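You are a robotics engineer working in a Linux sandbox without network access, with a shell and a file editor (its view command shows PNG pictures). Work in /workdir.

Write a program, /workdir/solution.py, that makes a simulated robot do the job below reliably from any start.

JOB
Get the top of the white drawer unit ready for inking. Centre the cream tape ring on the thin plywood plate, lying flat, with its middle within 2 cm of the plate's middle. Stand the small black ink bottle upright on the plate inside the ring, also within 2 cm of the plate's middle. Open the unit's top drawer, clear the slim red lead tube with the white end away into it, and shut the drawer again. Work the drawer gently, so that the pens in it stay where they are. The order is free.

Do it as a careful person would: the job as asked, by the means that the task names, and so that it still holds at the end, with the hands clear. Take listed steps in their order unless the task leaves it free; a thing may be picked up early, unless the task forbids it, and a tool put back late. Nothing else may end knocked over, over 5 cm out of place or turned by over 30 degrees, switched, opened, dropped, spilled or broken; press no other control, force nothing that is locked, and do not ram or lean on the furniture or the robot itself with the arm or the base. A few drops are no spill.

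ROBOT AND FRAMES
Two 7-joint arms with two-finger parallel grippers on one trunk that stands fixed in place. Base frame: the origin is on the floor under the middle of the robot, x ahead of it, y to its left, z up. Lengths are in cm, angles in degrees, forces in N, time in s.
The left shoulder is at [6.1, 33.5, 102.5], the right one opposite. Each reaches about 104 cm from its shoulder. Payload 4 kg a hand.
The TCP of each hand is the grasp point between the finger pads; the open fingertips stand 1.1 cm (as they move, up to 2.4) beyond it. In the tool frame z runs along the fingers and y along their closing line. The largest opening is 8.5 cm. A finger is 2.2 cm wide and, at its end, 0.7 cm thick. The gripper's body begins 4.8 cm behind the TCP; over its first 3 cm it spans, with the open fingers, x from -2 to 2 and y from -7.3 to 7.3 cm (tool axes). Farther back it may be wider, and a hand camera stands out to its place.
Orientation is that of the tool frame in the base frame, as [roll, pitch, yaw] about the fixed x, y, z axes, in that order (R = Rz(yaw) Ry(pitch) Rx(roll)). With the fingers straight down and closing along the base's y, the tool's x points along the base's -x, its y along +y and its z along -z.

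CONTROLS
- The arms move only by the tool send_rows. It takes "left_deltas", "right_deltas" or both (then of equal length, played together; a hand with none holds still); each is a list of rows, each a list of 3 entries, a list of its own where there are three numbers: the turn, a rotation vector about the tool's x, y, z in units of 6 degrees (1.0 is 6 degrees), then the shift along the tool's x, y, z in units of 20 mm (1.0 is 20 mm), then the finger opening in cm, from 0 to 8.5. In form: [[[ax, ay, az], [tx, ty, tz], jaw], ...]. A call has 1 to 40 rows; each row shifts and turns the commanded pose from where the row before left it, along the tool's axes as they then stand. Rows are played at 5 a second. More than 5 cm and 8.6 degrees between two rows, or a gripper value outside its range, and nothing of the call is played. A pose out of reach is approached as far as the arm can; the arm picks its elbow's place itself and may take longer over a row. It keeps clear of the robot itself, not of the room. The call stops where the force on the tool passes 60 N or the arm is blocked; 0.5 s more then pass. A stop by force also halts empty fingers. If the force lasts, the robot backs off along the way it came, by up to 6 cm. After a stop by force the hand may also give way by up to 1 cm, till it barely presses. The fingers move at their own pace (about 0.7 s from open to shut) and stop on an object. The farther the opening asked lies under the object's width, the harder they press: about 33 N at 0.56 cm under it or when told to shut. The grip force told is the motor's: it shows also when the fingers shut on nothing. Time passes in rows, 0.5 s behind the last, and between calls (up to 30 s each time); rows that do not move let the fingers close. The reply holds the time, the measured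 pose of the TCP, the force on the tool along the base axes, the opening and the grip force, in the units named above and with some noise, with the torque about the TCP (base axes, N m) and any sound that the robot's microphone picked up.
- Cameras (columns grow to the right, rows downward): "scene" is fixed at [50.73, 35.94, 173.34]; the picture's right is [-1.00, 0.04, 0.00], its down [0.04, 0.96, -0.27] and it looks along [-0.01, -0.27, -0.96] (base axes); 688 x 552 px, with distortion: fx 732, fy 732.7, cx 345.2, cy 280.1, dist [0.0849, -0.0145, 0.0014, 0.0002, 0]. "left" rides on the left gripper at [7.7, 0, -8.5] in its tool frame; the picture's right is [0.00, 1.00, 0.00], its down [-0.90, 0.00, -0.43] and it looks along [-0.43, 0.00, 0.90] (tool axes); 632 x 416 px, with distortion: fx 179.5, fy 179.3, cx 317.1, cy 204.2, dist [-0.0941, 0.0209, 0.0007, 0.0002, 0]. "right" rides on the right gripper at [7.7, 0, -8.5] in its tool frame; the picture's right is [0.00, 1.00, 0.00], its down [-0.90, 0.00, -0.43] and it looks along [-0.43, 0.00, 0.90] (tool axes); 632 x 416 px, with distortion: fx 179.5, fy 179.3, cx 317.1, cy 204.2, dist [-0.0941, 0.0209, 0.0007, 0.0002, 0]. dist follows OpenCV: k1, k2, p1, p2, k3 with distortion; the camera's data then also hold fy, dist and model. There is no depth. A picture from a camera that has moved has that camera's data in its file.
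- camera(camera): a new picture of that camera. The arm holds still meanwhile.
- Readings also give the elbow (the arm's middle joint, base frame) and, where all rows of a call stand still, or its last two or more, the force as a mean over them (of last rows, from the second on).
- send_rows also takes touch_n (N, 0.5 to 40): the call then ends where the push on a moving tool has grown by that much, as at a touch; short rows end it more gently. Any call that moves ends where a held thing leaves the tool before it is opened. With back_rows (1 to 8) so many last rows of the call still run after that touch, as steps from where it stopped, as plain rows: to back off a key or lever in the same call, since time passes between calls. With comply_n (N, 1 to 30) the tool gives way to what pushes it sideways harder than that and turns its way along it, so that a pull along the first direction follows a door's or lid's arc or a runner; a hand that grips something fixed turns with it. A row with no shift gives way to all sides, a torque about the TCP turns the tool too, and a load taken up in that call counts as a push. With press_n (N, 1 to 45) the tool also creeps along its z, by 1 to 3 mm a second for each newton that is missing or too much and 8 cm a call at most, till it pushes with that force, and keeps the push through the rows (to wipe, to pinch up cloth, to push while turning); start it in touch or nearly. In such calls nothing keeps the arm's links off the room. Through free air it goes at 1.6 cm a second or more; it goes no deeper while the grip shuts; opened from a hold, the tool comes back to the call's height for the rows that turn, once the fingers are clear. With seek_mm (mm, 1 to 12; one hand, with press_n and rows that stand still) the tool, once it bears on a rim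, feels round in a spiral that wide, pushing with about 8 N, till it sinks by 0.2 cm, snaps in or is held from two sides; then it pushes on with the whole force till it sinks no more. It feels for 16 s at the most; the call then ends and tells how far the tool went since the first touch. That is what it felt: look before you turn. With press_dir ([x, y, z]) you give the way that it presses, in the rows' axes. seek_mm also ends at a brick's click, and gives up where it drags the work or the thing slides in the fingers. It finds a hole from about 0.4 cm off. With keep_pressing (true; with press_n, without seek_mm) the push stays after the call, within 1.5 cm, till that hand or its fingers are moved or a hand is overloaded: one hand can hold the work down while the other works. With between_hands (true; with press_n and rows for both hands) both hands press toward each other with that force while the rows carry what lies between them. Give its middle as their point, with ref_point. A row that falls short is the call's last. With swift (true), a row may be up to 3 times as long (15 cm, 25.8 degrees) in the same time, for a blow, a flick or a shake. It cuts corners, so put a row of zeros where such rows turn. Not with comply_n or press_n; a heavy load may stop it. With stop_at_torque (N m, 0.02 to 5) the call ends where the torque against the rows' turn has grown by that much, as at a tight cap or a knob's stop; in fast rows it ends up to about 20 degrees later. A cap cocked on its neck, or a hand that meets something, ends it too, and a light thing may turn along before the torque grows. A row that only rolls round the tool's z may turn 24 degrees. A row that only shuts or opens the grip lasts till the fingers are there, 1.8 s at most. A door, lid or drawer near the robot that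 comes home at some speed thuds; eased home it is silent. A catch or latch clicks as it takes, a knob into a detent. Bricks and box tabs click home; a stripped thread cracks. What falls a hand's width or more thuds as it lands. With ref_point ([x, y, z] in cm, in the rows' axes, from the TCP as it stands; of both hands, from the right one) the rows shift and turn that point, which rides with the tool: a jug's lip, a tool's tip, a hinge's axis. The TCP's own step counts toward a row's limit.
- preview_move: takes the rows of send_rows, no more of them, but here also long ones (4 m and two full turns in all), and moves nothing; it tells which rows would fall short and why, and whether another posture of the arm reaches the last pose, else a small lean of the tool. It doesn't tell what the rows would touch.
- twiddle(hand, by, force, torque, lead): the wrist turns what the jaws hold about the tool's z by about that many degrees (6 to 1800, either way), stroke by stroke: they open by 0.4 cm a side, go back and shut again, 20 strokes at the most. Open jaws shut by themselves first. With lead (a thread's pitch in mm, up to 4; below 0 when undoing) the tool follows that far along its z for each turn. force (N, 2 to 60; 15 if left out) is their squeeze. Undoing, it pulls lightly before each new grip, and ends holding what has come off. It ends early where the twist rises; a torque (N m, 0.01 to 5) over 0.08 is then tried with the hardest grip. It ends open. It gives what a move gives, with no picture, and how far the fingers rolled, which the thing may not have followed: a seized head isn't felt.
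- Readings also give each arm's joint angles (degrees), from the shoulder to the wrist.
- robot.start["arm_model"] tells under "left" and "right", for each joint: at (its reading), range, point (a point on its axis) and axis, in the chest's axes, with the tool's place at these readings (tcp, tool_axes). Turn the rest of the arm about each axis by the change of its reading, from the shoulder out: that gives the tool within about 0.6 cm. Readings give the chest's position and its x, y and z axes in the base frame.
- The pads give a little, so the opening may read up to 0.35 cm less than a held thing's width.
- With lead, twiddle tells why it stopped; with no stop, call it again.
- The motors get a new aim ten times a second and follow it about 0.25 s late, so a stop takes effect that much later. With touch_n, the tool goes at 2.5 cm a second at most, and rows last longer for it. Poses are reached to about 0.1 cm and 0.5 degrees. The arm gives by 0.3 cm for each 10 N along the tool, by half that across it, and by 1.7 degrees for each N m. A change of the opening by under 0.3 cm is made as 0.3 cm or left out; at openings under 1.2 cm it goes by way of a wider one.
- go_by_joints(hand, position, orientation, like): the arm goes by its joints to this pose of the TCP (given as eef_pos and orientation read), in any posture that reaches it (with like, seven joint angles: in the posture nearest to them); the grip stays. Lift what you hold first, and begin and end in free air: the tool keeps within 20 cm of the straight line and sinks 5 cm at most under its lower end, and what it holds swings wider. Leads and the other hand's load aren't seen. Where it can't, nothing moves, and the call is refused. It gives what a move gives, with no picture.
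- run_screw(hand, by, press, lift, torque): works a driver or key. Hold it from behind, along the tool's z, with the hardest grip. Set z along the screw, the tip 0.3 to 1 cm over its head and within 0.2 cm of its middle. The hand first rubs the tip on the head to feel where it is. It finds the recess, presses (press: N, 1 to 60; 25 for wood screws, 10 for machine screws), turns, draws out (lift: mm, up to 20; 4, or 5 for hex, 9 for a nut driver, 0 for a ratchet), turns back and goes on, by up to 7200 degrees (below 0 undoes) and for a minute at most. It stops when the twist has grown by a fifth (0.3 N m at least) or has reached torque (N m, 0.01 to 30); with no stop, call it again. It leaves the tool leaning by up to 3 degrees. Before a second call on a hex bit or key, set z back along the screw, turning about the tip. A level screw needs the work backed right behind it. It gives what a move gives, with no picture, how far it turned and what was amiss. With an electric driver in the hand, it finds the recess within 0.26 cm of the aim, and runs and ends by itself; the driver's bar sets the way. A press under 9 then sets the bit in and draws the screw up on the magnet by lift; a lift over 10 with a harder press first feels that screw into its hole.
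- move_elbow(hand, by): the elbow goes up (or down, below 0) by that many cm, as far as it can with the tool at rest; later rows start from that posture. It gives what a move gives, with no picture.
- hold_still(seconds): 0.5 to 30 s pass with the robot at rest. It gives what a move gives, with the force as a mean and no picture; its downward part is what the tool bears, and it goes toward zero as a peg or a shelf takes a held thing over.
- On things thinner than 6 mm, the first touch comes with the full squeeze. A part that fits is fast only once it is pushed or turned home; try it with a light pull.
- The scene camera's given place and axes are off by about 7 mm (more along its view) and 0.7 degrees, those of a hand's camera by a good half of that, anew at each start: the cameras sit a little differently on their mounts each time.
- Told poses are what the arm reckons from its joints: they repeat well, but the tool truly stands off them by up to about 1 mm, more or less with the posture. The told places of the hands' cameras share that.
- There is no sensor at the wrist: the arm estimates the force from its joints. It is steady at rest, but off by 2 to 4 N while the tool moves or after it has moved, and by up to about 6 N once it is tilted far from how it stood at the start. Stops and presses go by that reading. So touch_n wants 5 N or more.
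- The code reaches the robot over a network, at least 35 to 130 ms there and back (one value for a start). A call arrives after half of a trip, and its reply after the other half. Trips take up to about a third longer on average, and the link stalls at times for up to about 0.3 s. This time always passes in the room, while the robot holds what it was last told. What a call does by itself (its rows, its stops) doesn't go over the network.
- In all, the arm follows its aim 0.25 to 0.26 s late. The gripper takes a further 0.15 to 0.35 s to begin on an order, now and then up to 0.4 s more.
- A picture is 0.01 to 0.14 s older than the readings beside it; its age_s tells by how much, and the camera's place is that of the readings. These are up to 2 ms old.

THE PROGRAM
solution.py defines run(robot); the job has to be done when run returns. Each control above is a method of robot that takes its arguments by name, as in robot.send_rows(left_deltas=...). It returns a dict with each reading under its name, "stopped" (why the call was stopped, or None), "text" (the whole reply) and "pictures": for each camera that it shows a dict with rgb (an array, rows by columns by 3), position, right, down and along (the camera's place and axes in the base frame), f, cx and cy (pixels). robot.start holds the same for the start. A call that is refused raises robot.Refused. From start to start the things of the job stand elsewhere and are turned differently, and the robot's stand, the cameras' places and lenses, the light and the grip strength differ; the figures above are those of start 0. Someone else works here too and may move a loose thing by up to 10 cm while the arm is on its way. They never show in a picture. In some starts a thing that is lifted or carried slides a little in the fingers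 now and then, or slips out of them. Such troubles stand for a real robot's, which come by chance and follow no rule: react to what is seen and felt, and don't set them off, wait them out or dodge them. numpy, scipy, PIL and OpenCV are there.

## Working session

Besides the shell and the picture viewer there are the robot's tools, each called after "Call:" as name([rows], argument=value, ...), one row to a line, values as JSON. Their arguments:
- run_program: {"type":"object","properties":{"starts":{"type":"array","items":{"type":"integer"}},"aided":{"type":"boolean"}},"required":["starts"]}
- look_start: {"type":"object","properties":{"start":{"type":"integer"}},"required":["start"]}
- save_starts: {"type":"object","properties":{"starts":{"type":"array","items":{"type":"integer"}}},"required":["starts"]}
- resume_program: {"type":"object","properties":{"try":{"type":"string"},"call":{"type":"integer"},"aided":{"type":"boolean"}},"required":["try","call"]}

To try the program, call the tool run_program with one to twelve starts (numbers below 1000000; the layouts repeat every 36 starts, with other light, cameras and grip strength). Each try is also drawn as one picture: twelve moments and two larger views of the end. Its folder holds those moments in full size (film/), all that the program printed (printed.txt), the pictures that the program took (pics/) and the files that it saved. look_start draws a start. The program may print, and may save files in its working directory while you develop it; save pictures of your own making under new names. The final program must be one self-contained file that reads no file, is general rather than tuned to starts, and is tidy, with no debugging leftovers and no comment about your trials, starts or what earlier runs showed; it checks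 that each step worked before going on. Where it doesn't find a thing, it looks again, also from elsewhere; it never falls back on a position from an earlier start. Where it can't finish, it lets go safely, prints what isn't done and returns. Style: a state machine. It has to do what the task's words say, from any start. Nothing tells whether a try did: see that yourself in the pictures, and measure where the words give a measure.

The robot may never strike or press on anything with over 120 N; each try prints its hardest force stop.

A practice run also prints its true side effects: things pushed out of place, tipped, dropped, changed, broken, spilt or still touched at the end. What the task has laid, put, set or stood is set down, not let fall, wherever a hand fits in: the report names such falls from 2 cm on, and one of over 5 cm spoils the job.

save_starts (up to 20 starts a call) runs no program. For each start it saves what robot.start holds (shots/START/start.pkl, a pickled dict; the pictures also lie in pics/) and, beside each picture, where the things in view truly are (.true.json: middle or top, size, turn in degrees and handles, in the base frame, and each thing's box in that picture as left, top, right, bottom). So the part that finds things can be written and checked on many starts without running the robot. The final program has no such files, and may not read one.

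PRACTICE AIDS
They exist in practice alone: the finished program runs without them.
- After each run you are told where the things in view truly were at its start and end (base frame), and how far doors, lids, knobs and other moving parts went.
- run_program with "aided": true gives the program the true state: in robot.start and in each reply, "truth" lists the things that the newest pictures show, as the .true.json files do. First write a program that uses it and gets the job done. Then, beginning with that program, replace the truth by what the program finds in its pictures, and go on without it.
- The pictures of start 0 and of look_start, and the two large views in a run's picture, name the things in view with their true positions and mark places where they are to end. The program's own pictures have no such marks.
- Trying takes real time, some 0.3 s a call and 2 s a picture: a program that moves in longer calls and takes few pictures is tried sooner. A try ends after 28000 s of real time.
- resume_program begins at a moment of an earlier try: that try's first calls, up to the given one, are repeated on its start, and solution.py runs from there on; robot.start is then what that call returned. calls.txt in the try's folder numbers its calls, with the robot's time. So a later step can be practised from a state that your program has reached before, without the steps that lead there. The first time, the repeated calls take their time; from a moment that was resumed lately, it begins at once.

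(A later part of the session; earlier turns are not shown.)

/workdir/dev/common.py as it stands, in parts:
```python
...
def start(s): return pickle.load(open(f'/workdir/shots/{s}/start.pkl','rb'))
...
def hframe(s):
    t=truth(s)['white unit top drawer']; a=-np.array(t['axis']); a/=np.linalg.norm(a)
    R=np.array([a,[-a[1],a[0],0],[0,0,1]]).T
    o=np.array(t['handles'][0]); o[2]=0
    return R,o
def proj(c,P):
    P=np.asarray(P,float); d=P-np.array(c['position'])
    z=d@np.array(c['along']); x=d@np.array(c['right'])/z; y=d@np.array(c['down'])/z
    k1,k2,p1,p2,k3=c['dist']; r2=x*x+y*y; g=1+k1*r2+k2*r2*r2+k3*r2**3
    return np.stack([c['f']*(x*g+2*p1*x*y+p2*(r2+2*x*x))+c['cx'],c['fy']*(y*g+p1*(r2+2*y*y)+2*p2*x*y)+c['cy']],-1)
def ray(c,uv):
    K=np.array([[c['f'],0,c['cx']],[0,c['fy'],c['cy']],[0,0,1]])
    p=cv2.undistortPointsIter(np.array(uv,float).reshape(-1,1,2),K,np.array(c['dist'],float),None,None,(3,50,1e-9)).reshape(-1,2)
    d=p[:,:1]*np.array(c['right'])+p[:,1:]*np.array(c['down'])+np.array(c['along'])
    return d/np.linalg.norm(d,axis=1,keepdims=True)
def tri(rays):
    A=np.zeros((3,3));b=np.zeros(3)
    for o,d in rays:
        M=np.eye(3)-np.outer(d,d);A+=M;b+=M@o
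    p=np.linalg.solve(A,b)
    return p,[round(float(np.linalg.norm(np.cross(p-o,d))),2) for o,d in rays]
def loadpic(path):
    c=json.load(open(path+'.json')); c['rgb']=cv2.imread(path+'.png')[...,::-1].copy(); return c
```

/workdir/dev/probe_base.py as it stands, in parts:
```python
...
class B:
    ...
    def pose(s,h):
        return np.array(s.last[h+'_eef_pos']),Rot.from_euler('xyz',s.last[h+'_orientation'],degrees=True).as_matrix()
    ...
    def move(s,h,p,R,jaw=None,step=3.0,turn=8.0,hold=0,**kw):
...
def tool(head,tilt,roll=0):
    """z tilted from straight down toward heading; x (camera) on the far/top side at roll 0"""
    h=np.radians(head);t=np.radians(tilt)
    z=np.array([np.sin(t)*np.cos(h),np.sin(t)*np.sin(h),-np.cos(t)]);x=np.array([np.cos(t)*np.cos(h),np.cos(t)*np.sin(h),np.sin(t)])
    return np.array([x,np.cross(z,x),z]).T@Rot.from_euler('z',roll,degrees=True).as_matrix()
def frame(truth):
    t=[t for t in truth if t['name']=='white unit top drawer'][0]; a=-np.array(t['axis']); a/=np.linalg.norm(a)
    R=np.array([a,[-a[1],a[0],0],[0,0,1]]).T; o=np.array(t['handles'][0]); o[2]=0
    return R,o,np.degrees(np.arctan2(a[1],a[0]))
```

```bash
cd /workdir; ls runs/003_start3 runs/003_start3/pics; head -c 1500 runs/003_start3/printed.txt; echo; cat runs/003_start3/calls.txt | cut -c1-200 | head -30
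```

```text
runs/003_start3:
calls.txt
film
film.png
pics
printed.txt
solution.py

runs/003_start3/pics:
000_left.json
000_left.png
000_right.json
000_right.png
000_scene.json
000_scene.png
005_right.json
005_right.png
006_scene.json
006_scene.png
008_right.json
008_right.png
009_scene.json
009_scene.png
011_right.json
011_right.png
012_scene.json
012_scene.png
017_right.json
017_right.png
019_right.json
019_right.png
020_scene.json
020_scene.png
021_left.json
021_left.png
{'stopped': None, 'text': 'right hand would fall short: row 3 (row 3: joint 4 at its end (1 is at the shoulder); short by 2.2 cm and 5.0 degrees; no clear posture reaches the last pose from here; it does with the tool turned by [21.0, -21.0, 0.0] degrees about the base axes)', 'right hand would fall short': 'row 3 (row 3: joint 4 at its end (1 is at the shoulder); short by 2.2 cm and 5.0 degrees; no clear posture reaches the last pose from here; it does with the tool turned by [21.0, -21.0, 0.0] degrees about the base axes)', 'truth': [{'name': 'drafting tape', 'centre': [72.7, 29.2, 71.3], 'size': [7.6, 7.6, 1.9], 'yaw': -45.0, 'tilt': 0, 'foot_top_z': [70.4, 72.3]}, {'name': 'plywood blank', 'centre': [70.7, 31.1, 70.2], 'size': [16.0, 11.0, 0.4], 'yaw': 45.0, 'tilt': 0, 'foot_top_z': [70.0, 70.4]}, {'name': 'ink bottle', 'centre': [72.1, 8.5, 73.3], 'size': [3.2, 3.2, 6.6], 'yaw': -45.0, 'tilt': 0, 'foot_top_z': [70.0, 76.6]}, {'name': 'white unit top drawer', 'centre': [69.5, 22.9, 61.0], 'handles': [[52.7, 6.0, 61.7]], 'moves': 'slides', 'axis': [-0.71, -0.71, 0.0], 'now': 0.6, 'shut_open': [0.0, 38.0]}, {'name': 'lead tube', 'centre': [56.6, 22.8, 70.4], 'size': [13.0, 1.6, 0.9], 'yaw': -39.0, 'tilt': 0, 'foot_top_z': [70.0, 70.9]}, {'name': 'folded drafting arm protractor head', 'centre': [82.5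, -14.3, 76.6], 'handles': [[85.7, -23.8, 76.3]], 'moves': 'turns', 'axis': [0.0, 0.0, 1.0], 'pivot': [82.6, -14.0, 70.5], 'now': -0.0, 'shut_open': [-45.0, 45.0]}, {'name': 'ink
1 0.1 s preview_move
2 3.1 s send_rows
3 5.2 s send_rows
4 5.3 s camera
5 5.4 s camera
6 8.4 s send_rows
7 8.5 s camera
8 8.6 s camera
9 11.6 s send_rows
10 11.7 s camera
11 11.8 s camera
12 14.8 s send_rows
13 16.8 s send_rows
14 18.8 s send_rows
15 18.9 s camera
16 20.7 s send_rows
17 20.8 s camera
18 20.8 s camera
19 20.9 s camera
```

View /workdir/runs/003_start3/film.png

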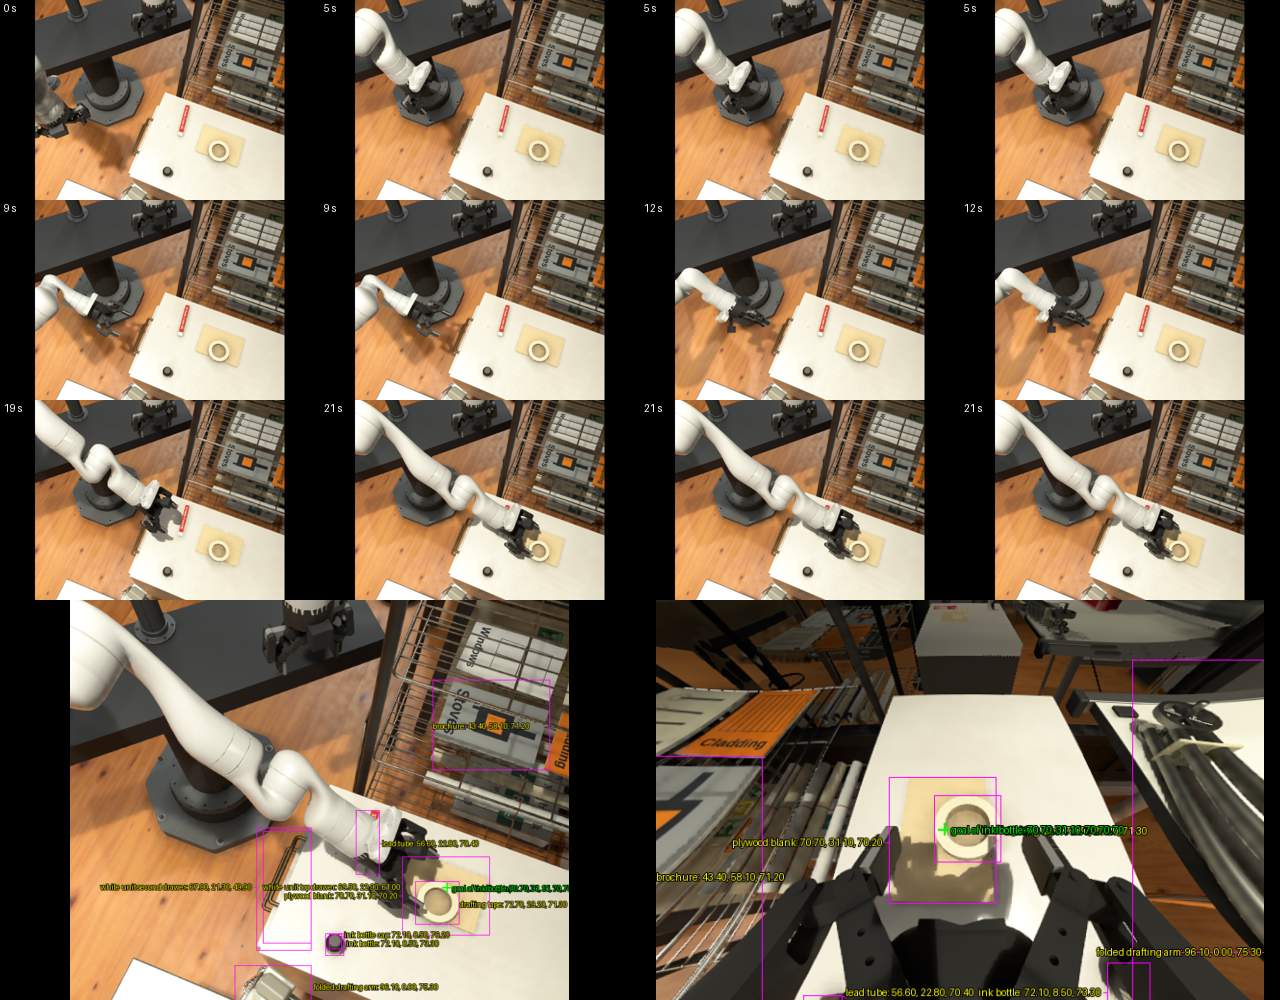

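```bash
cd /workdir; cat > dev/mont.py <<'E'
import sys,cv2,numpy as np,os
def mont(files,out,cols=2,scale=1.0):
    ims=[]
    for f in files:
        im=cv2.imread(f) if isinstance(f,str) else f
        im=cv2.resize(im,None,fx=scale,fy=scale,interpolation=cv2.INTER_CUBIC if scale>1 else cv2.INTER_AREA)
        if isinstance(f,str): cv2.putText(im,f[-28:],(4,14),0,0.45,(0,255,0),1)
        ims.append(im)
    H=max(i.shape[0] for i in ims);W=max(i.shape[1] for i in ims)
    M=np.zeros((H*((len(ims)+cols-1)//cols),W*cols,3),np.uint8)
    for k,i in enumerate(ims): M[k//cols*H:k//cols*H+i.shape[0],k%cols*W:k%cols*W+i.shape[1]]=i
    cv2.imwrite(out,M)
if __name__=='__main__': mont(sys.argv[3:],'/workdir/dev/m.png',int(sys.argv[1]),float(sys.argv[2]))
E
cd runs/003_start3/pics; python3 ../../../dev/mont.py 2 1.3 005_right.png 008_right.png 011_right.png 017_right.png
```

```text
(no output)
```

View /workdir/dev/m.png

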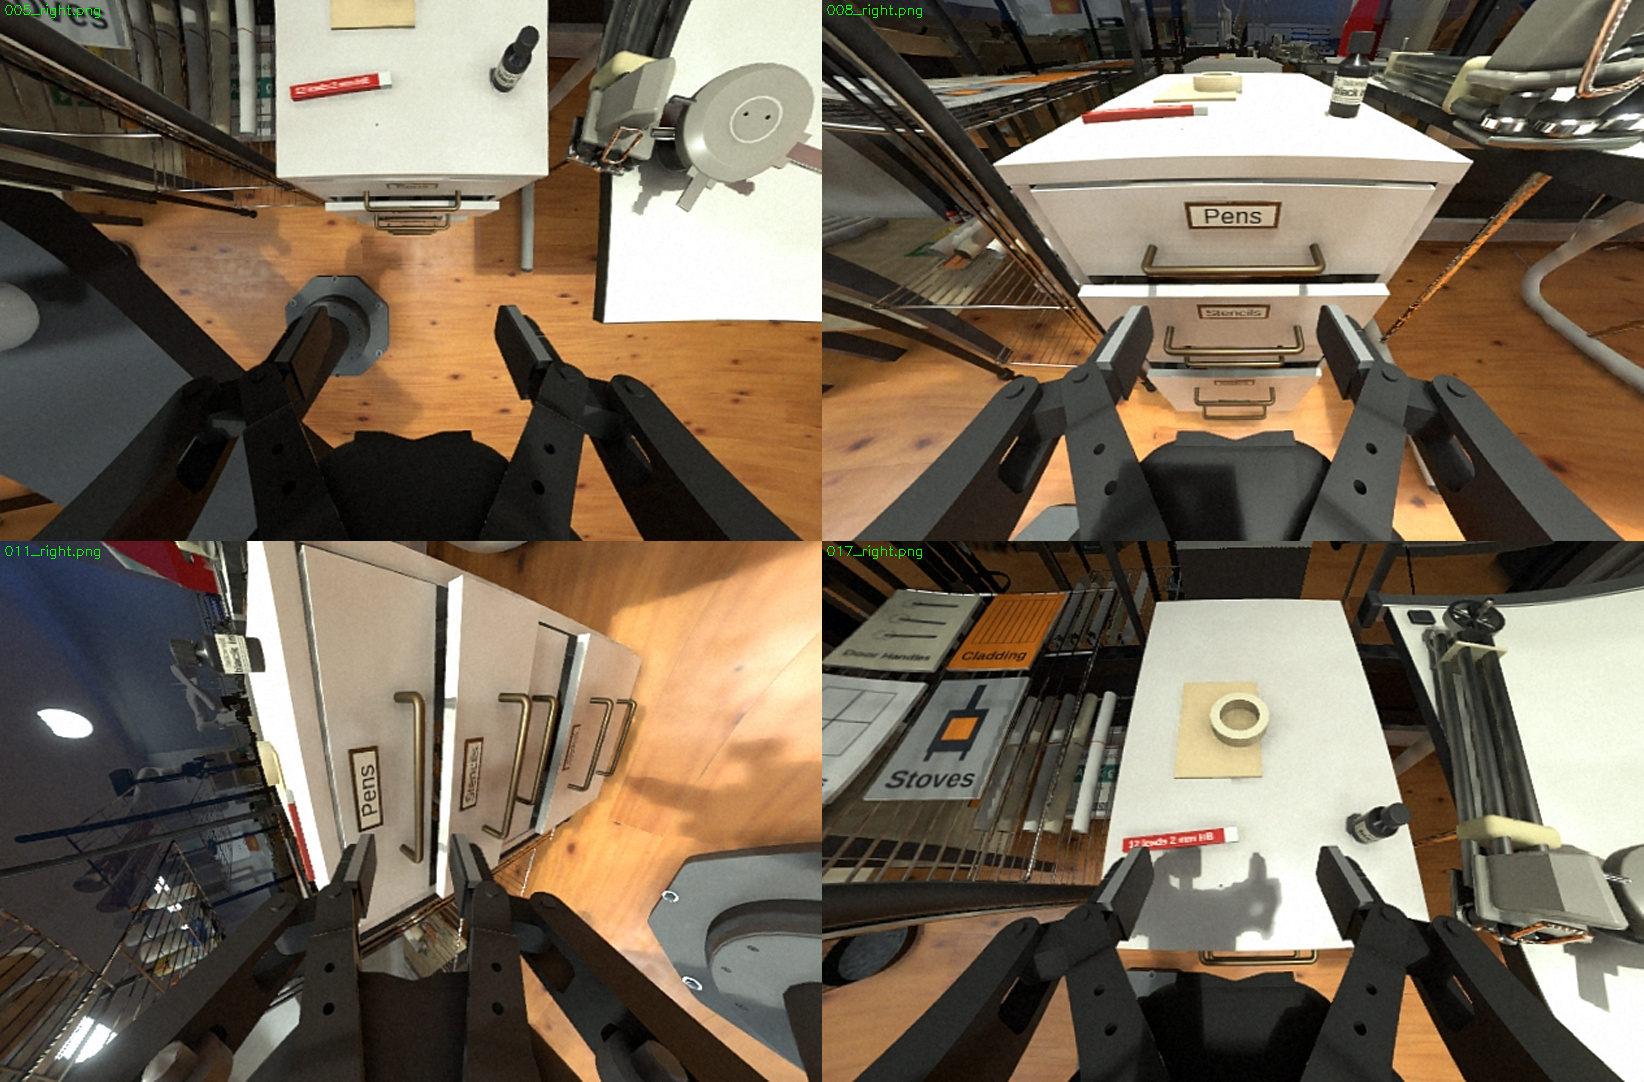

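```bash
cd /workdir/dev; cat > tri1.py <<'E'
from common import *
R,o=hframe(3)
C={k:loadpic(f'../runs/003_start3/pics/{n}') for k,n in zip('abcd',['005_right','008_right','011_right','017_right'])}
off={'a':(0,0),'b':(822,0),'c':(0,541),'d':(822,541)}
def R_(k,x,y):
    c=C[k];uv=((x-off[k][0]+.5)/1.3-.5,(y-off[k][1]+.5)/1.3-.5)
    return R.T@(c['position']-o),R.T@ray(c,[uv])[0]
def T(name,l):
    p,e=tri([R_(*a) for a in l]);print(name,p.round(1),e)
T('FL',[('a',277,177),('b',994,166)])
T('FR',[('a',548,174),('b',1473,159),('d',1438,950)])
T('FL under',[('a',285,185),('b',1009,185)])
T('handle L base',[('a',367,192),('b',1151,248),('c',389,852)])
T('handle R base',[('a',457,192),('b',1316,248),('c',397,697)])
T('handle L corner',[('a',366,206),('b',1147,268),('c',419,860)])
T('handle R corner',[('a',458,206),('b',1320,268),('c',419,699)])
T('2nd front TL',[('a',325,210),('b',1080,297)])
T('2nd front TR',[('a',498,210),('b',1389,296),('c',464,575)])
T('top drawer TR',[('b',1436,186),('c',303,556)])
T('top drawer BR',[('b',1388,274),('c',436,586)])
T('label TL',[('b',1185,202),('c',357,832)])
T('label BR',[('b',1280,228),('c',378,746)])
T('BL',[('b',1159,75),('d',1155,601)])
T('BR',[('b',1308,73),('d',1341,601)])
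T('bottle cap top',[('a',529,33),('b',1364,32),('d',1396,814)])
T('drafting clip',[('a',572,163),('d',1468,935)])
T('pole foot',[('a',254,213),('b',1150,388)])
T('board corner',[('a',604,322),('a',604,322.1)])
for k,xy in [('a',(604,322))]:
    oo,d=R_(k,*xy);print(oo+d*(70.5-oo[2])/d[2])
# pole line from planes
def plane(k,p,q):
    o1,d1=R_(k,*p);_,d2=R_(k,*q);n=np.cross(d1,d2);n/=np.linalg.norm(n);return n,n@o1
P=[plane('a',(50,66),(254,213)),plane('d',(850,905),(1080,893))]
for z in (0,70,134):
    A=np.array([p[0][:2] for p in P]);b=np.array([p[1]-p[0][2]*z for p in P]);print(z,np.linalg.solve(A,b))
E
python3 tri1.py; python3 - <<'E'
import sys; sys.path.insert(0,'/workdir/dev')
from common import *
from mont import mont
ims=[]
for s in (12,22,27,30):
    c=start(s)['pictures']['scene'];R,o=hframe(s);im=c['rgb'][...,::-1].copy()
    def L(a,b,col=(0,255,0)):
        P=o+np.linspace(a,b,20)@R.T; cv2.polylines(im,[(proj(c,P)*16).astype(np.int32)],False,col,1,cv2.LINE_AA,4)
    L([8.5,25.5,0],[8.5,25.5,134]);
    q=[[3.5,18,70],[3.5,-18,70],[63.5,-18,70],[63.5,18,70]]
    for i in range(4): L(q[i],q[(i+1)%4])
    for z in (72,100,125):
        L([10,26,z],[70,26,z],(255,0,0)); L([10,26,z],[10,70,z],(255,0,0))
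    for y in (-50,50):
      for x in (-15,15):
        pass
    q=np.array([[15,50,70],[15,-50,70],[-15,-50,70],[-15,50,70]])
    for i in range(4):
        P=np.linspace(q[i],q[(i+1)%4],20);cv2.polylines(im,[(proj(c,P)*16).astype(np.int32)],False,(0,0,255),1,cv2.LINE_AA,4)
    ims.append(im)
mont(ims,'/workdir/dev/m.png',2,1.0)
E
```

```text
FL [ 3.5 18.2 69.9] [0.1, 0.1]
FR [  3.3 -17.7  70.8] [0.39, 0.26, 0.4]
FL under [ 2.8 17.6 68.6] [0.09, 0.09]
handle L base [ 2.6  7.3 63.1] [0.2, 0.68, 0.53]
handle R base [ 3.  -7.6 61.9] [0.21, 0.14, 0.09]
handle L corner [ 0.8  7.8 61.2] [0.07, 0.1, 0.17]
handle R corner [ 0.8 -7.6 61.3] [0.06, 0.06, 0.11]
2nd front TL [ 1.  16.4 56.6] [0.02, 0.02]
2nd front TR [  0.8 -16.3  57.1] [0.21, 0.07, 0.14]
top drawer TR [  2.8 -15.6  68.4] [0.18, 0.18]
top drawer BR [  2.  -15.7  59.1] [0.16, 0.16]
label TL [ 3.3  3.9 66.5] [0.04, 0.04]
label BR [ 2.8 -3.9 64.1] [0.1, 0.1]
BL [62.2 19.1 70.2] [0.46, 0.46]
BR [ 61.6 -18.6  70.6] [0.59, 0.59]
bottle cap top [ 15.7 -11.8  77.4] [0.22, 0.19, 0.21]
drafting clip [  4.5 -19.7  72.9] [0.08, 0.08]
pole foot [-13.   -5.2 102. ] [7.72, 7.72]
board corner [-5.700e+00  1.000e-01  1.008e+02] [0.0, 0.0]
[-16.44939754 -27.32431649  70.5       ]
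0 [ 6.70684341 67.04483338]
70 [ 7.9636805  33.86634237]
134 [9.11278871 3.53172202]
```

View /workdir/dev/m.png

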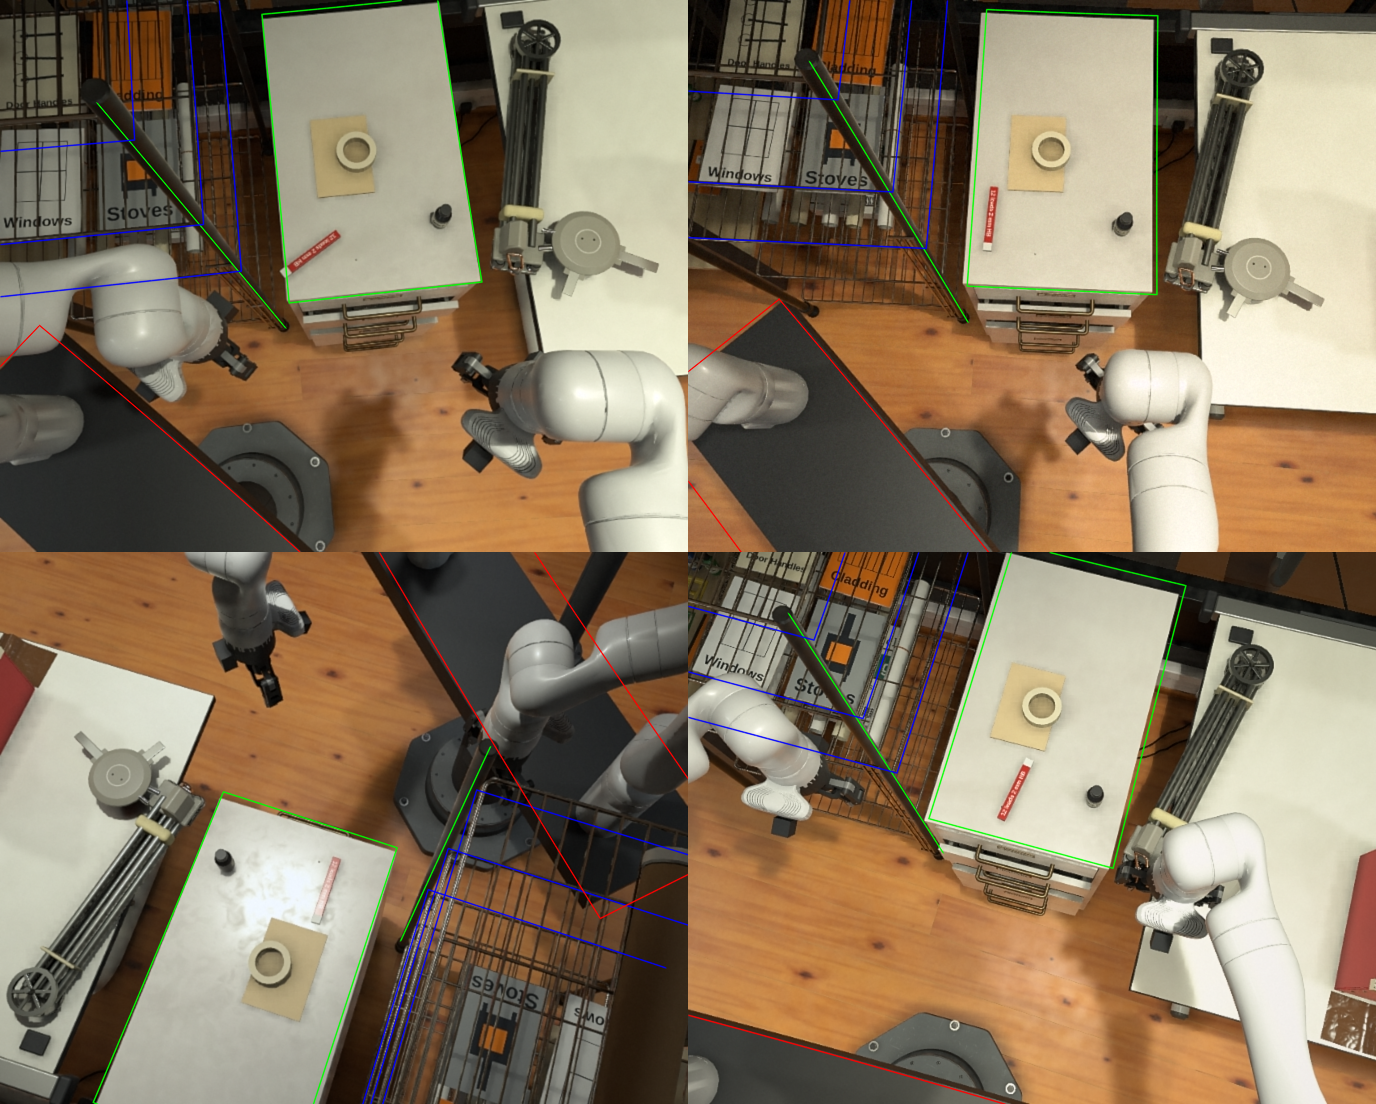

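```bash
cd /workdir/dev; cat > hand.py <<'E'
from common import *
from mont import mont
from scipy.spatial.transform import Rotation as Rot
ims=[]
for s,h in ((27,'right'),(2,'right'),(20,'right'),(13,'right'),(14,'right'),(29,'right'),(16,'right'),(28,'right')):
    st=start(s);c=st['pictures']['scene'];im=c['rgb'][...,::-1].copy()
    im=(255*(im/255.)**0.6).astype(np.uint8)
    p=np.array(st[h+'_eef_pos']);R=Rot.from_euler('xyz',st[h+'_orientation'],degrees=True).as_matrix()
    u=proj(c,p+R@[0,0,-10]);S=2.2
    M=np.array([[S,0,200-S*u[0]],[0,S,220-S*u[1]]]);im=cv2.warpAffine(im,M,(400,440),flags=cv2.INTER_CUBIC)
    def L(a,b,col=(0,255,0)):
        P=p+np.linspace(a,b,20)@R.T; q=proj(c,P)*S+M[:,2]; cv2.polylines(im,[(q*16).astype(np.int32)],False,col,1,cv2.LINE_AA,4)
    L([0,0,0],[0,0,-31]);L([7.7,0,-8.5],[0,0,-8.5],(0,0,255));L([-7.7,0,-8.5],[0,0,-8.5],(255,0,0));L([-7.7,0,-14.5],[7.7,0,-14.5],(255,255,0));L([0,-7.3,-6],[0,7.3,-6],(0,255,255))
    ims.append(im)
mont(ims,'m.png',4,1.0)
E
python3 hand.py
```

```text
(no output)
```

View /workdir/dev/m.png

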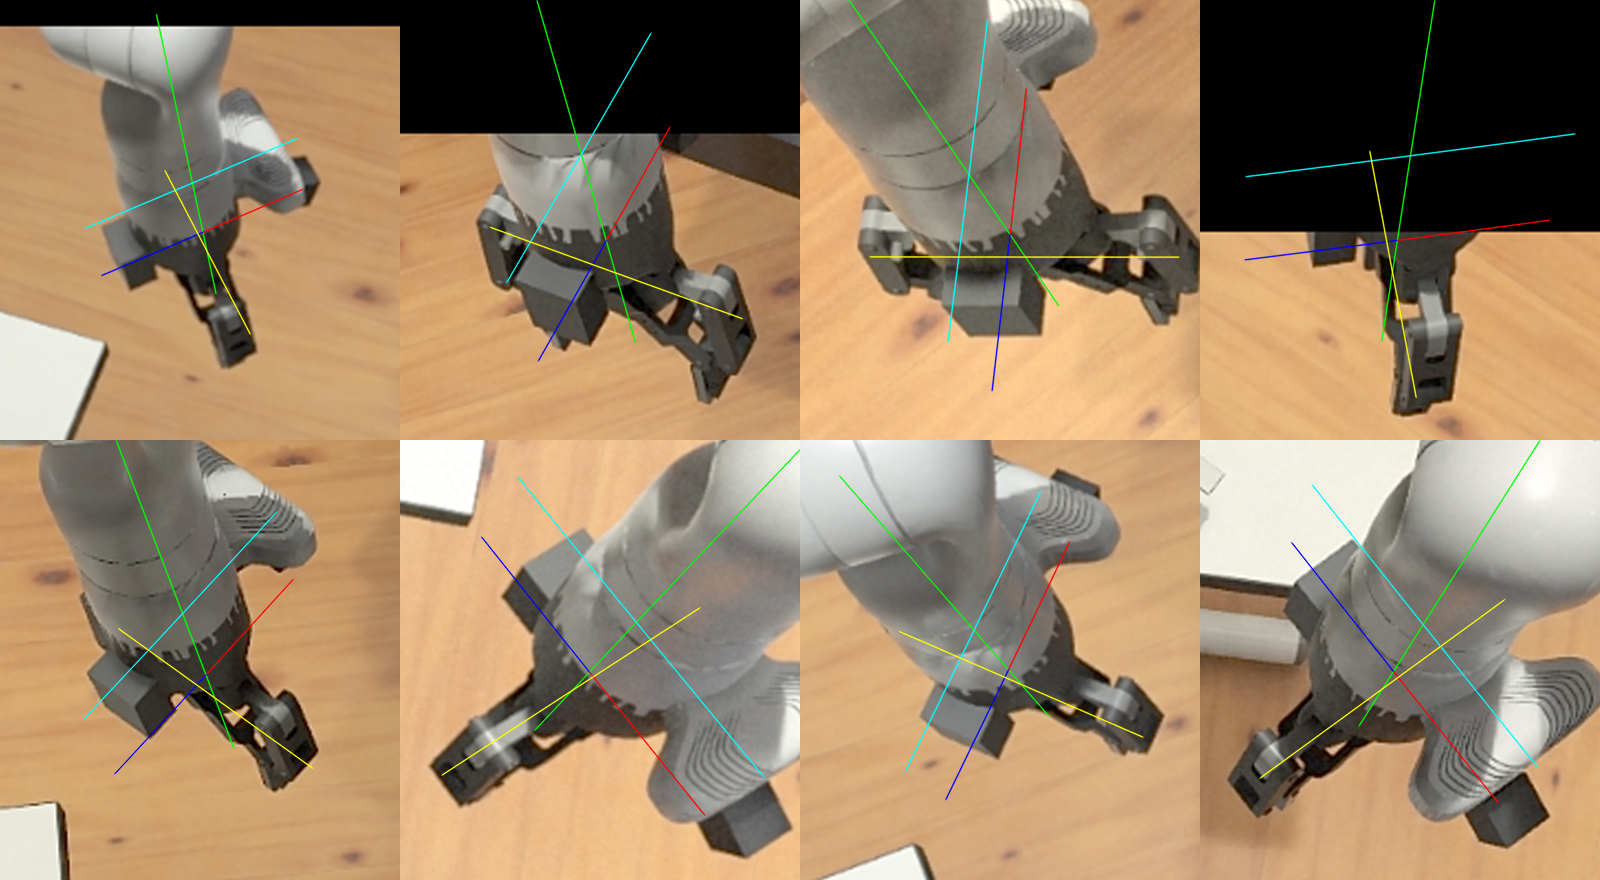

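```bash
cd /workdir/dev; cat > hand2.py <<'E'
from common import *
from scipy.spatial.transform import Rotation as Rot
S_=[27,2,20,13,14,29,16,28]
def R_(s,x,y):
    k=S_.index(s);x-=k%4*400;y-=k//4*440
    st=start(s);c=st['pictures']['scene'];h='right'
    p=np.array(st[h+'_eef_pos']);R=Rot.from_euler('xyz',st[h+'_orientation'],degrees=True).as_matrix()
    u=proj(c,p+R@[0,0,-10]);S=2.2
    uv=((x-200)/S+u[0],(y-220)/S+u[1])
    return R.T@(c['position']-p),R.T@ray(c,[uv])[0]
def T(name,l):
    p,e=tri([R_(*a) for a in l]);print(name,p.round(1),e)
T('blk bottom outer right',[(2,594,346),(20,1040,334),(16,997,758),(14,146,735),(27,134,289),(13,1313,265)])
T('blk top outer right',[(2,567,318),(20,1020,307),(16,982,740),(14,128,712),(27,118,255)])
T('blk bottom outer, other',[(29,503,592),(28,1284,607)])
T('blk top outer, other',[(29,518,568),(28,1293,581)])
T('cam cube outer',[(29,745,857),(28,1508,847),(27,316,195)])
E
python3 hand2.py; cd ..; cat dev/probe_base.py > solution.py; cat >> solution.py <<'E'
def run(robot):
    b=B(robot); U,o,yaw=frame(robot.start['truth']); W=lambda *p:o+U@np.array(p,float)
    p,R=b.pose('right')
    b.move('right',p,tool(90,0))
    G=tool(yaw,55,90)
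    b.move('right',W(-10,0,80),tool(yaw,40,90),jaw=4)
    b.move('right',W(0,0,61.7)-G[:,2]*6,G)
    robot.camera(camera='right')
    b.move('right',W(0,0,61.7)-G[:,2]*2,G,step=1)
    robot.camera(camera='right')
    b.move('right',W(0,0,61.7)+G[:,2]*0.0,G,step=.5,touch_n=8)
    robot.camera(camera='right')
    b.move('right',W(0,0,61.7),G,jaw=0,hold=4)
    robot.camera(camera='right')
    for x in (-2,-8,-14,-20):
        b.move('right',W(x,0,61.7),G,step=.5,comply_n=8)
        print([t for t in b.last['truth'] if 'top drawer' in t['name']])
    robot.camera(camera='right');robot.camera(camera='scene')
    b.move('right',W(-20,0,61.7),G,jaw=4,hold=4)
    b.move('right',W(-20,0,61.7)-G[:,2]*4,G,step=1)
    b.move('right',W(-20,0,80),tool(yaw,20,90),step=2)
    b.move('right',W(-10,0,80),tool(yaw,15,0),step=2,jaw=8.5)
    c=robot.camera(camera='right');robot.camera(camera='scene')
    for t in c['truth']: print(t)
    b.move('right',W(-8,-8,72),tool(yaw,15,-90),step=2,jaw=8.5)
    c=robot.camera(camera='right')
    b.move('right',W(-8,8,72),tool(yaw,15,0),step=2,jaw=8.5)
    c=robot.camera(camera='right')
E
```

```text
blk bottom outer right [-5.2  1.6 -8.9] [0.96, 0.4, 0.57, 1.34, 1.04, 0.85]
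blk top outer right [ -5.6   1.4 -11.9] [1.17, 0.75, 1.13, 1.16, 0.77]
blk bottom outer, other [ -3.    5.9 -19.4] [0.01, 0.01]
blk top outer, other [ -3.3   5.5 -20.8] [0.05, 0.05]
cam cube outer [ 9.6 -1.  -5.4] [0.86, 0.72, 0.48]
```

Call:
run_program(starts=[3], aided=true)

```text
start 3: the program ran to its end; ended at 38 s after 26 calls; force stops 0; side effects: none; picture: runs/004_start3/film.png
truly, at the start (base frame, cm): drafting tape middle [72.7, 29.2, 71.3], turned -45.0 degrees; plywood blank middle [70.7, 31.1, 70.2], turned 45.0 degrees; ink bottle middle [72.1, 8.5, 73.3], turned -45.0 degrees; white unit top drawer middle [69.5, 22.9, 61.0], slid to 0.6 (shut 0.0, open 38.0); lead tube middle [56.6, 22.8, 70.4], turned -39.0 degrees; folded drafting arm protractor head middle [82.5, -14.3, 76.6], turned to -0.0 degrees (shut -45.0, open 45.0); ink bottle cap middle [72.1, 8.5, 76.2], turned -45.0 degrees
truly, at the end (base frame, cm): drafting tape middle [72.7, 29.2, 71.3], turned -45.0 degrees; plywood blank middle [70.7, 31.1, 70.2], turned 45.0 degrees; ink bottle middle [72.1, 8.5, 73.3], turned -45.0 degrees; white unit top drawer middle [55.5, 8.8, 61.0], slid to 20.46 (shut 0.0, open 38.0); lead tube middle [56.6, 22.8, 70.4], turned -39.0 degrees; lead tube middle [42.1, 5.0, 59.2], turned -42.0 degrees; lead tube middle [39.4, 2.3, 59.2], turned -42.0 degrees; lead tube middle [47.2, 10.1, 59.2], turned -49.0 degrees; clutch pencil middle [50.1, 11.7, 59.3], turned -41.0 degrees; clutch pencil middle [52.3, 14.0, 59.3], turned -46.0 degrees; spring clip jaw middle [49.2, 17.7, 48.4], turned to -0.0 degrees (shut 0.0, open 24.0); spring clip jaw middle [55.0, 12.1, 48.4], turned to -0.0 degrees (shut 0.0, open 24.0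); spring clip jaw middle [60.1, 6.8, 48.4], turned to -0.0 degrees (shut 0.0, open 24.0); ink bottle cap middle [72.1, 8.5, 76.2], turned -45.0 degrees; white unit second drawer middle [67.9, 21.3, 49.9], slid to 3.0 (shut 0.0, open 38.0)
truly, parts that move: white unit top drawer slides from 0 (shut) to 380 (open) mm: 6 at the start, 2.9 to 204.6 on the way, 204.6 at the end; folded drafting arm protractor head turns from -45 (shut) to 45 (open) degrees: -0 at the start, -0 to -0 on the way, -0 at the end; spring clip jaw turns from 0 (shut) to 24 (open) degrees: -0 at the start, -0 to -0 on the way, -0 at the end; spring clip jaw turns from 0 (shut) to 24 (open) degrees: -0 at the start, -0 to -0 on the way, -0 at the end; spring clip jaw turns from 0 (shut) to 24 (open) degrees: -0 at the start, -0 to -0 on the way, -0 at the end; white unit second drawer slides from 0 (shut) to 380 (open) mm: 30 at the start, 30 to 30 on the way, 30 at the end; white unit third drawer slides from 0 (shut) to 380 (open) mm: 0 at the start, 0 to 0 on the way, 0 at the end; white unit fourth drawer slides from 0 (shut) to 380 (open) mm: 26 at the start, 26 to 26 on the way, 26 at the end
'name': 'white unit top drawer', 'centre': [55.5, 8.8, 61.0], 'handles': [[38.6, -8.0, 61.7]], 'moves': 'slides', 'axis': [-0.71, -0.71, 0.0], 'now': 20.46, 'shut_open': [0.0, 38.0]}
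{'name': 'lead tube', 'centre': [56.6, 22.8, 70.4], 'size': [13.0, 1.6, 0.9], 'yaw': -39.0, 'tilt': 0, 'foot_top_z': [70.0, 70.9]}
{'name': 'lead tube', 'centre': [42.1, 5.0, 59.2], 'size': [13.0, 1.6, 0.9], 'yaw': -42.0, 'tilt': 0, 'foot_top_z': [58.8, 59.7]}
{'name': 'lead tube', 'centre': [39.4, 2.3, 59.2], 'size': [13.0, 1.6, 0.9], 'yaw': -42.0, 'tilt': 0, 'foot_top_z': [58.8, 59.7]}
{'name': 'lead tube', 'centre': [47.2, 10.1, 59.2], 'size': [13.0, 1.6, 0.9], 'yaw': -49.0, 'tilt': 0, 'foot_top_z': [58.8, 59.7]}
{'name': 'clutch pencil', 'centre': [50.1, 11.7, 59.3], 'size': [14.8, 1.1, 1.0], 'yaw': -41.0, 'tilt': 0, 'foot_top_z': [58.8, 59.8]}
{'name': 'clutch pencil', 'centre': [52.3, 14.0, 59.3], 'size': [14.8, 1.1, 1.0], 'yaw': -46.0, 'tilt': 0, 'foot_top_z': [58.8, 59.8]}
{'name': 'ink bottle cap', 'centre': [72.1, 8.5, 76.2], 'size': [2.1, 2.1, 1.5], 'yaw': -45.0, 'tilt': 0, 'foot_top_z': [75.5, 77.0]}
{'name': 'spring clip jaw', 'centre': [55.0, 12.1, 48.4], 'handles': [[56.4, 14.1, 49.0]], 'moves': 'turns', 'axis': [-0.82, 0.57, 0.0], 'pivot': [55.2, 12.4, 48.0], 'now': -0.0, 'shut_open': [0.0, 24.0]}
{'name': 'spring clip jaw', 'centre': [60.1, 6.8, 48.4], 'handles': [[61.9, 8.4, 49.0]], 'moves': 'turns', 'axis': [-0.68, 0.73, 0.0], 'pivot': [60.4, 7.0, 48.0], 'now': -0.0, 'shut_open': [0.0, 24.0]}
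{'name': 'spring clip jaw', 'centre': [49.2, 17.7, 48.4], 'handles': [[51.2, 19.0, 49.0]], 'moves': 'turns', 'axis': [-0.56, 0.83, 0.0], 'pivot': [49.5, 17.8, 48.0], 'now': -0.0, 'shut_open': [0.0, 24.0]}
{'name': 'folded drafting arm protractor head', 'centre': [82.5, -14.3, 76.6], 'handles': [[85.7, -23.8, 76.3]], 'moves': 'turns', 'axis': [0.0, 0.0, 1.0], 'pivot': [82.6, -14.0, 70.5], 'now': -0.0, 'shut_open': [-45.0, 45.0]}
{'name': 'white unit second drawer', 'centre': [67.9, 21.3, 49.9], 'handles': [[51.0, 4.3, 51.2]], 'moves': 'slides', 'axis': [-0.71, -0.71, 0.0], 'now': 3.0, 'shut_open': [0.0, 38.0]}
move right [52.7 -5.3 72. ] err [-3.12  1.85  3.7 ] 40.9 stop None q [-7.5, 74.3, -75.6, 105.0, -89.3, -62.9, 175.5] el [45.89, -39.31, 114.52] F [1.6, 0.1, 1.5] gap 8.53 t 36.1 [] 4.3
move right [41.4  6.  72. ] err [ 0.    0.09 -0.01] 0.3 stop None q [9.3, 78.4, -73.2, 105.3, -82.0, -65.8, 107.5] el [46.7, -27.4, 111.51] F [1.9, -1.2, 1.8] gap 8.53 t 38.2 [] 4.9
```

```bash
cd /workdir/runs/004_start3; grep ^move printed.txt; ls pics | grep png; cd pics; python3 ../../../dev/mont.py 3 1.0 $(ls *.png | tail -n +4 | grep right) $(ls *.png | grep scene | tail -1)
```

```text
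move right [ 52.5 -14.4  97.2] err [-0.02 -0.04  0.  ] 0.4 stop None q [10.5, 30.9, -18.3, 80.4, 9.9, 70.5, 60.1] el [27.2, -29.58, 138.73] F [-0.8, -1.1, 1.9] gap 8.53 t 3.0 [] 5.3
move right [45.6 -1.1 80. ] err [0.04 0.05 0.04] 0.2 stop None q [-4.4, 59.6, -58.8, 131.2, -41.5, -47.8, -19.1] el [41.89, -36.6, 124.2] F [3.0, -0.3, 0.2] gap 4.03 t 7.2 [] 9.6
move right [49.2  2.5 65.1] err [ 0.01 -0.07 -0.15] 0.4 stop None q [-3.9, 95.2, -46.3, 121.4, 3.3, -67.5, -24.9] el [47.81, -36.6, 99.2] F [2.9, 0.2, 1.7] gap 4.03 t 9.0 [] 5.5
move right [51.5  4.8 62.8] err [-0.    0.02  0.06] 0.4 stop None q [-1.5, 96.0, -46.8, 114.0, 2.0, -62.2, -25.4] el [47.9, -34.79, 98.5] F [3.6, -0.6, 2.2] gap 4.03 t 10.4 [] 3.5
move right [52.7  6.  61.7] err [-0.04  0.03  0.04] 0.4 stop None q [-0.5, 97.5, -47.0, 110.1, 2.8, -60.5, -25.9] el [47.82, -34.09, 97.4] F [2.6, -1.8, 3.5] gap 4.03 t 12.1 [] 4.5
move right [52.7  6.  61.7] err [0.09 0.05 0.1 ] 0.2 stop None q [-0.2, 97.0, -46.9, 110.0, 2.0, -60.1, -25.6] el [47.79, -33.9, 97.79] F [4.8, 1.2, 3.7] gap 0.83 t 13.8 [] 5.7
move right [51.3  4.6 61.7] err [0.18 0.11 0.1 ] 0.2 stop None q [-1.5, 97.7, -46.0, 113.1, 3.8, -62.9, -25.8] el [47.7, -34.8, 97.3] F [7.1, 3.3, 5.8] gap 0.83 t 15.6 [] 6.5
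move right [47.   0.3 61.7] err [-0.01 -0.05  0.11] 0.4 stop None q [-5.8, 100.4, -41.9, 122.5, 9.9, -71.3, -25.6] el [47.2, -37.88, 95.3] F [6.0, 3.5, 6.5] gap 0.83 t 18.8 [] 12.5
move right [42.8 -3.9 61.7] err [ 0.02 -0.04  0.13] 0.3 stop None q [-9.8, 103.2, -36.8, 130.5, 15.7, -78.4, -24.4] el [46.31, -40.7, 93.21] F [5.3, 2.4, 9.4] gap 0.83 t 21.8 [] 12.6
move right [38.6 -8.1 61.7] err [ 0.   -0.06  0.12] 0.9 stop None q [-14.3, 107.0, -29.5, 137.6, 23.2, -85.7, -21.9] el [44.9, -43.5, 90.5] F [7.2, 1.5, 9.1] gap 0.83 t 24.8 [] 12.6
move right [38.6 -8.1 61.7] err [-0.15 -0.11 -0.37] 0.6 stop None q [-14.4, 108.3, -29.0, 137.0, 24.1, -86.5, -22.0] el [44.58, -43.59, 89.52] F [4.6, 0.2, 2.1] gap 4.0 t 26.6 [] 4.0
move right [ 36.2 -10.5  64. ] err [0.08 0.01 0.05] 0.5 stop None q [-16.3, 108.9, -26.1, 144.0, 27.1, -92.8, -18.8] el [44.09, -44.8, 89.09] F [3.9, 0.4, -0.2] gap 4.03 t 28.2 [] 3.8
move right [38.6 -8.1 80. ] err [ -2.2   -2.23 -15.44] 33.5 stop None q [-20.4, 110.5, -31.2, 145.1, 23.3, -90.0, -12.1] el [42.8, -47.41, 88.0] F [3.7, -0.9, -0.7] gap 4.03 t 29.0 [] 2.3
move right [45.6 -1.1 80. ] err [-0.09  0.01  0.08] 0.3 stop None q [-2.3, 62.5, -71.1, 107.6, -99.1, -56.6, 123.1] el [43.0, -35.51, 122.39] F [0.6, 0.2, 1.3] gap 8.53 t 33.6 [] 10.3
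move right [52.7 -5.3 72. ] err [-3.12  1.85  3.7 ] 40.9 stop None q [-7.5, 74.3, -75.6, 105.0, -89.3, -62.9, 175.5] el [45.89, -39.31, 114.52] F [1.6, 0.1, 1.5] gap 8.53 t 36.1 [] 4.3
move right [41.4  6.  72. ] err [ 0.    0.09 -0.01] 0.3 stop None q [9.3, 78.4, -73.2, 105.3, -82.0, -65.8, 107.5] el [46.7, -27.4, 111.51] F [1.9, -1.2, 1.8] gap 8.53 t 38.2 [] 4.9
000_left.png
000_right.png
000_scene.png
005_right.png
007_right.png
009_right.png
012_right.png
019_right.png
020_scene.png
026_right.png
027_scene.png
029_right.png
031_right.png
```

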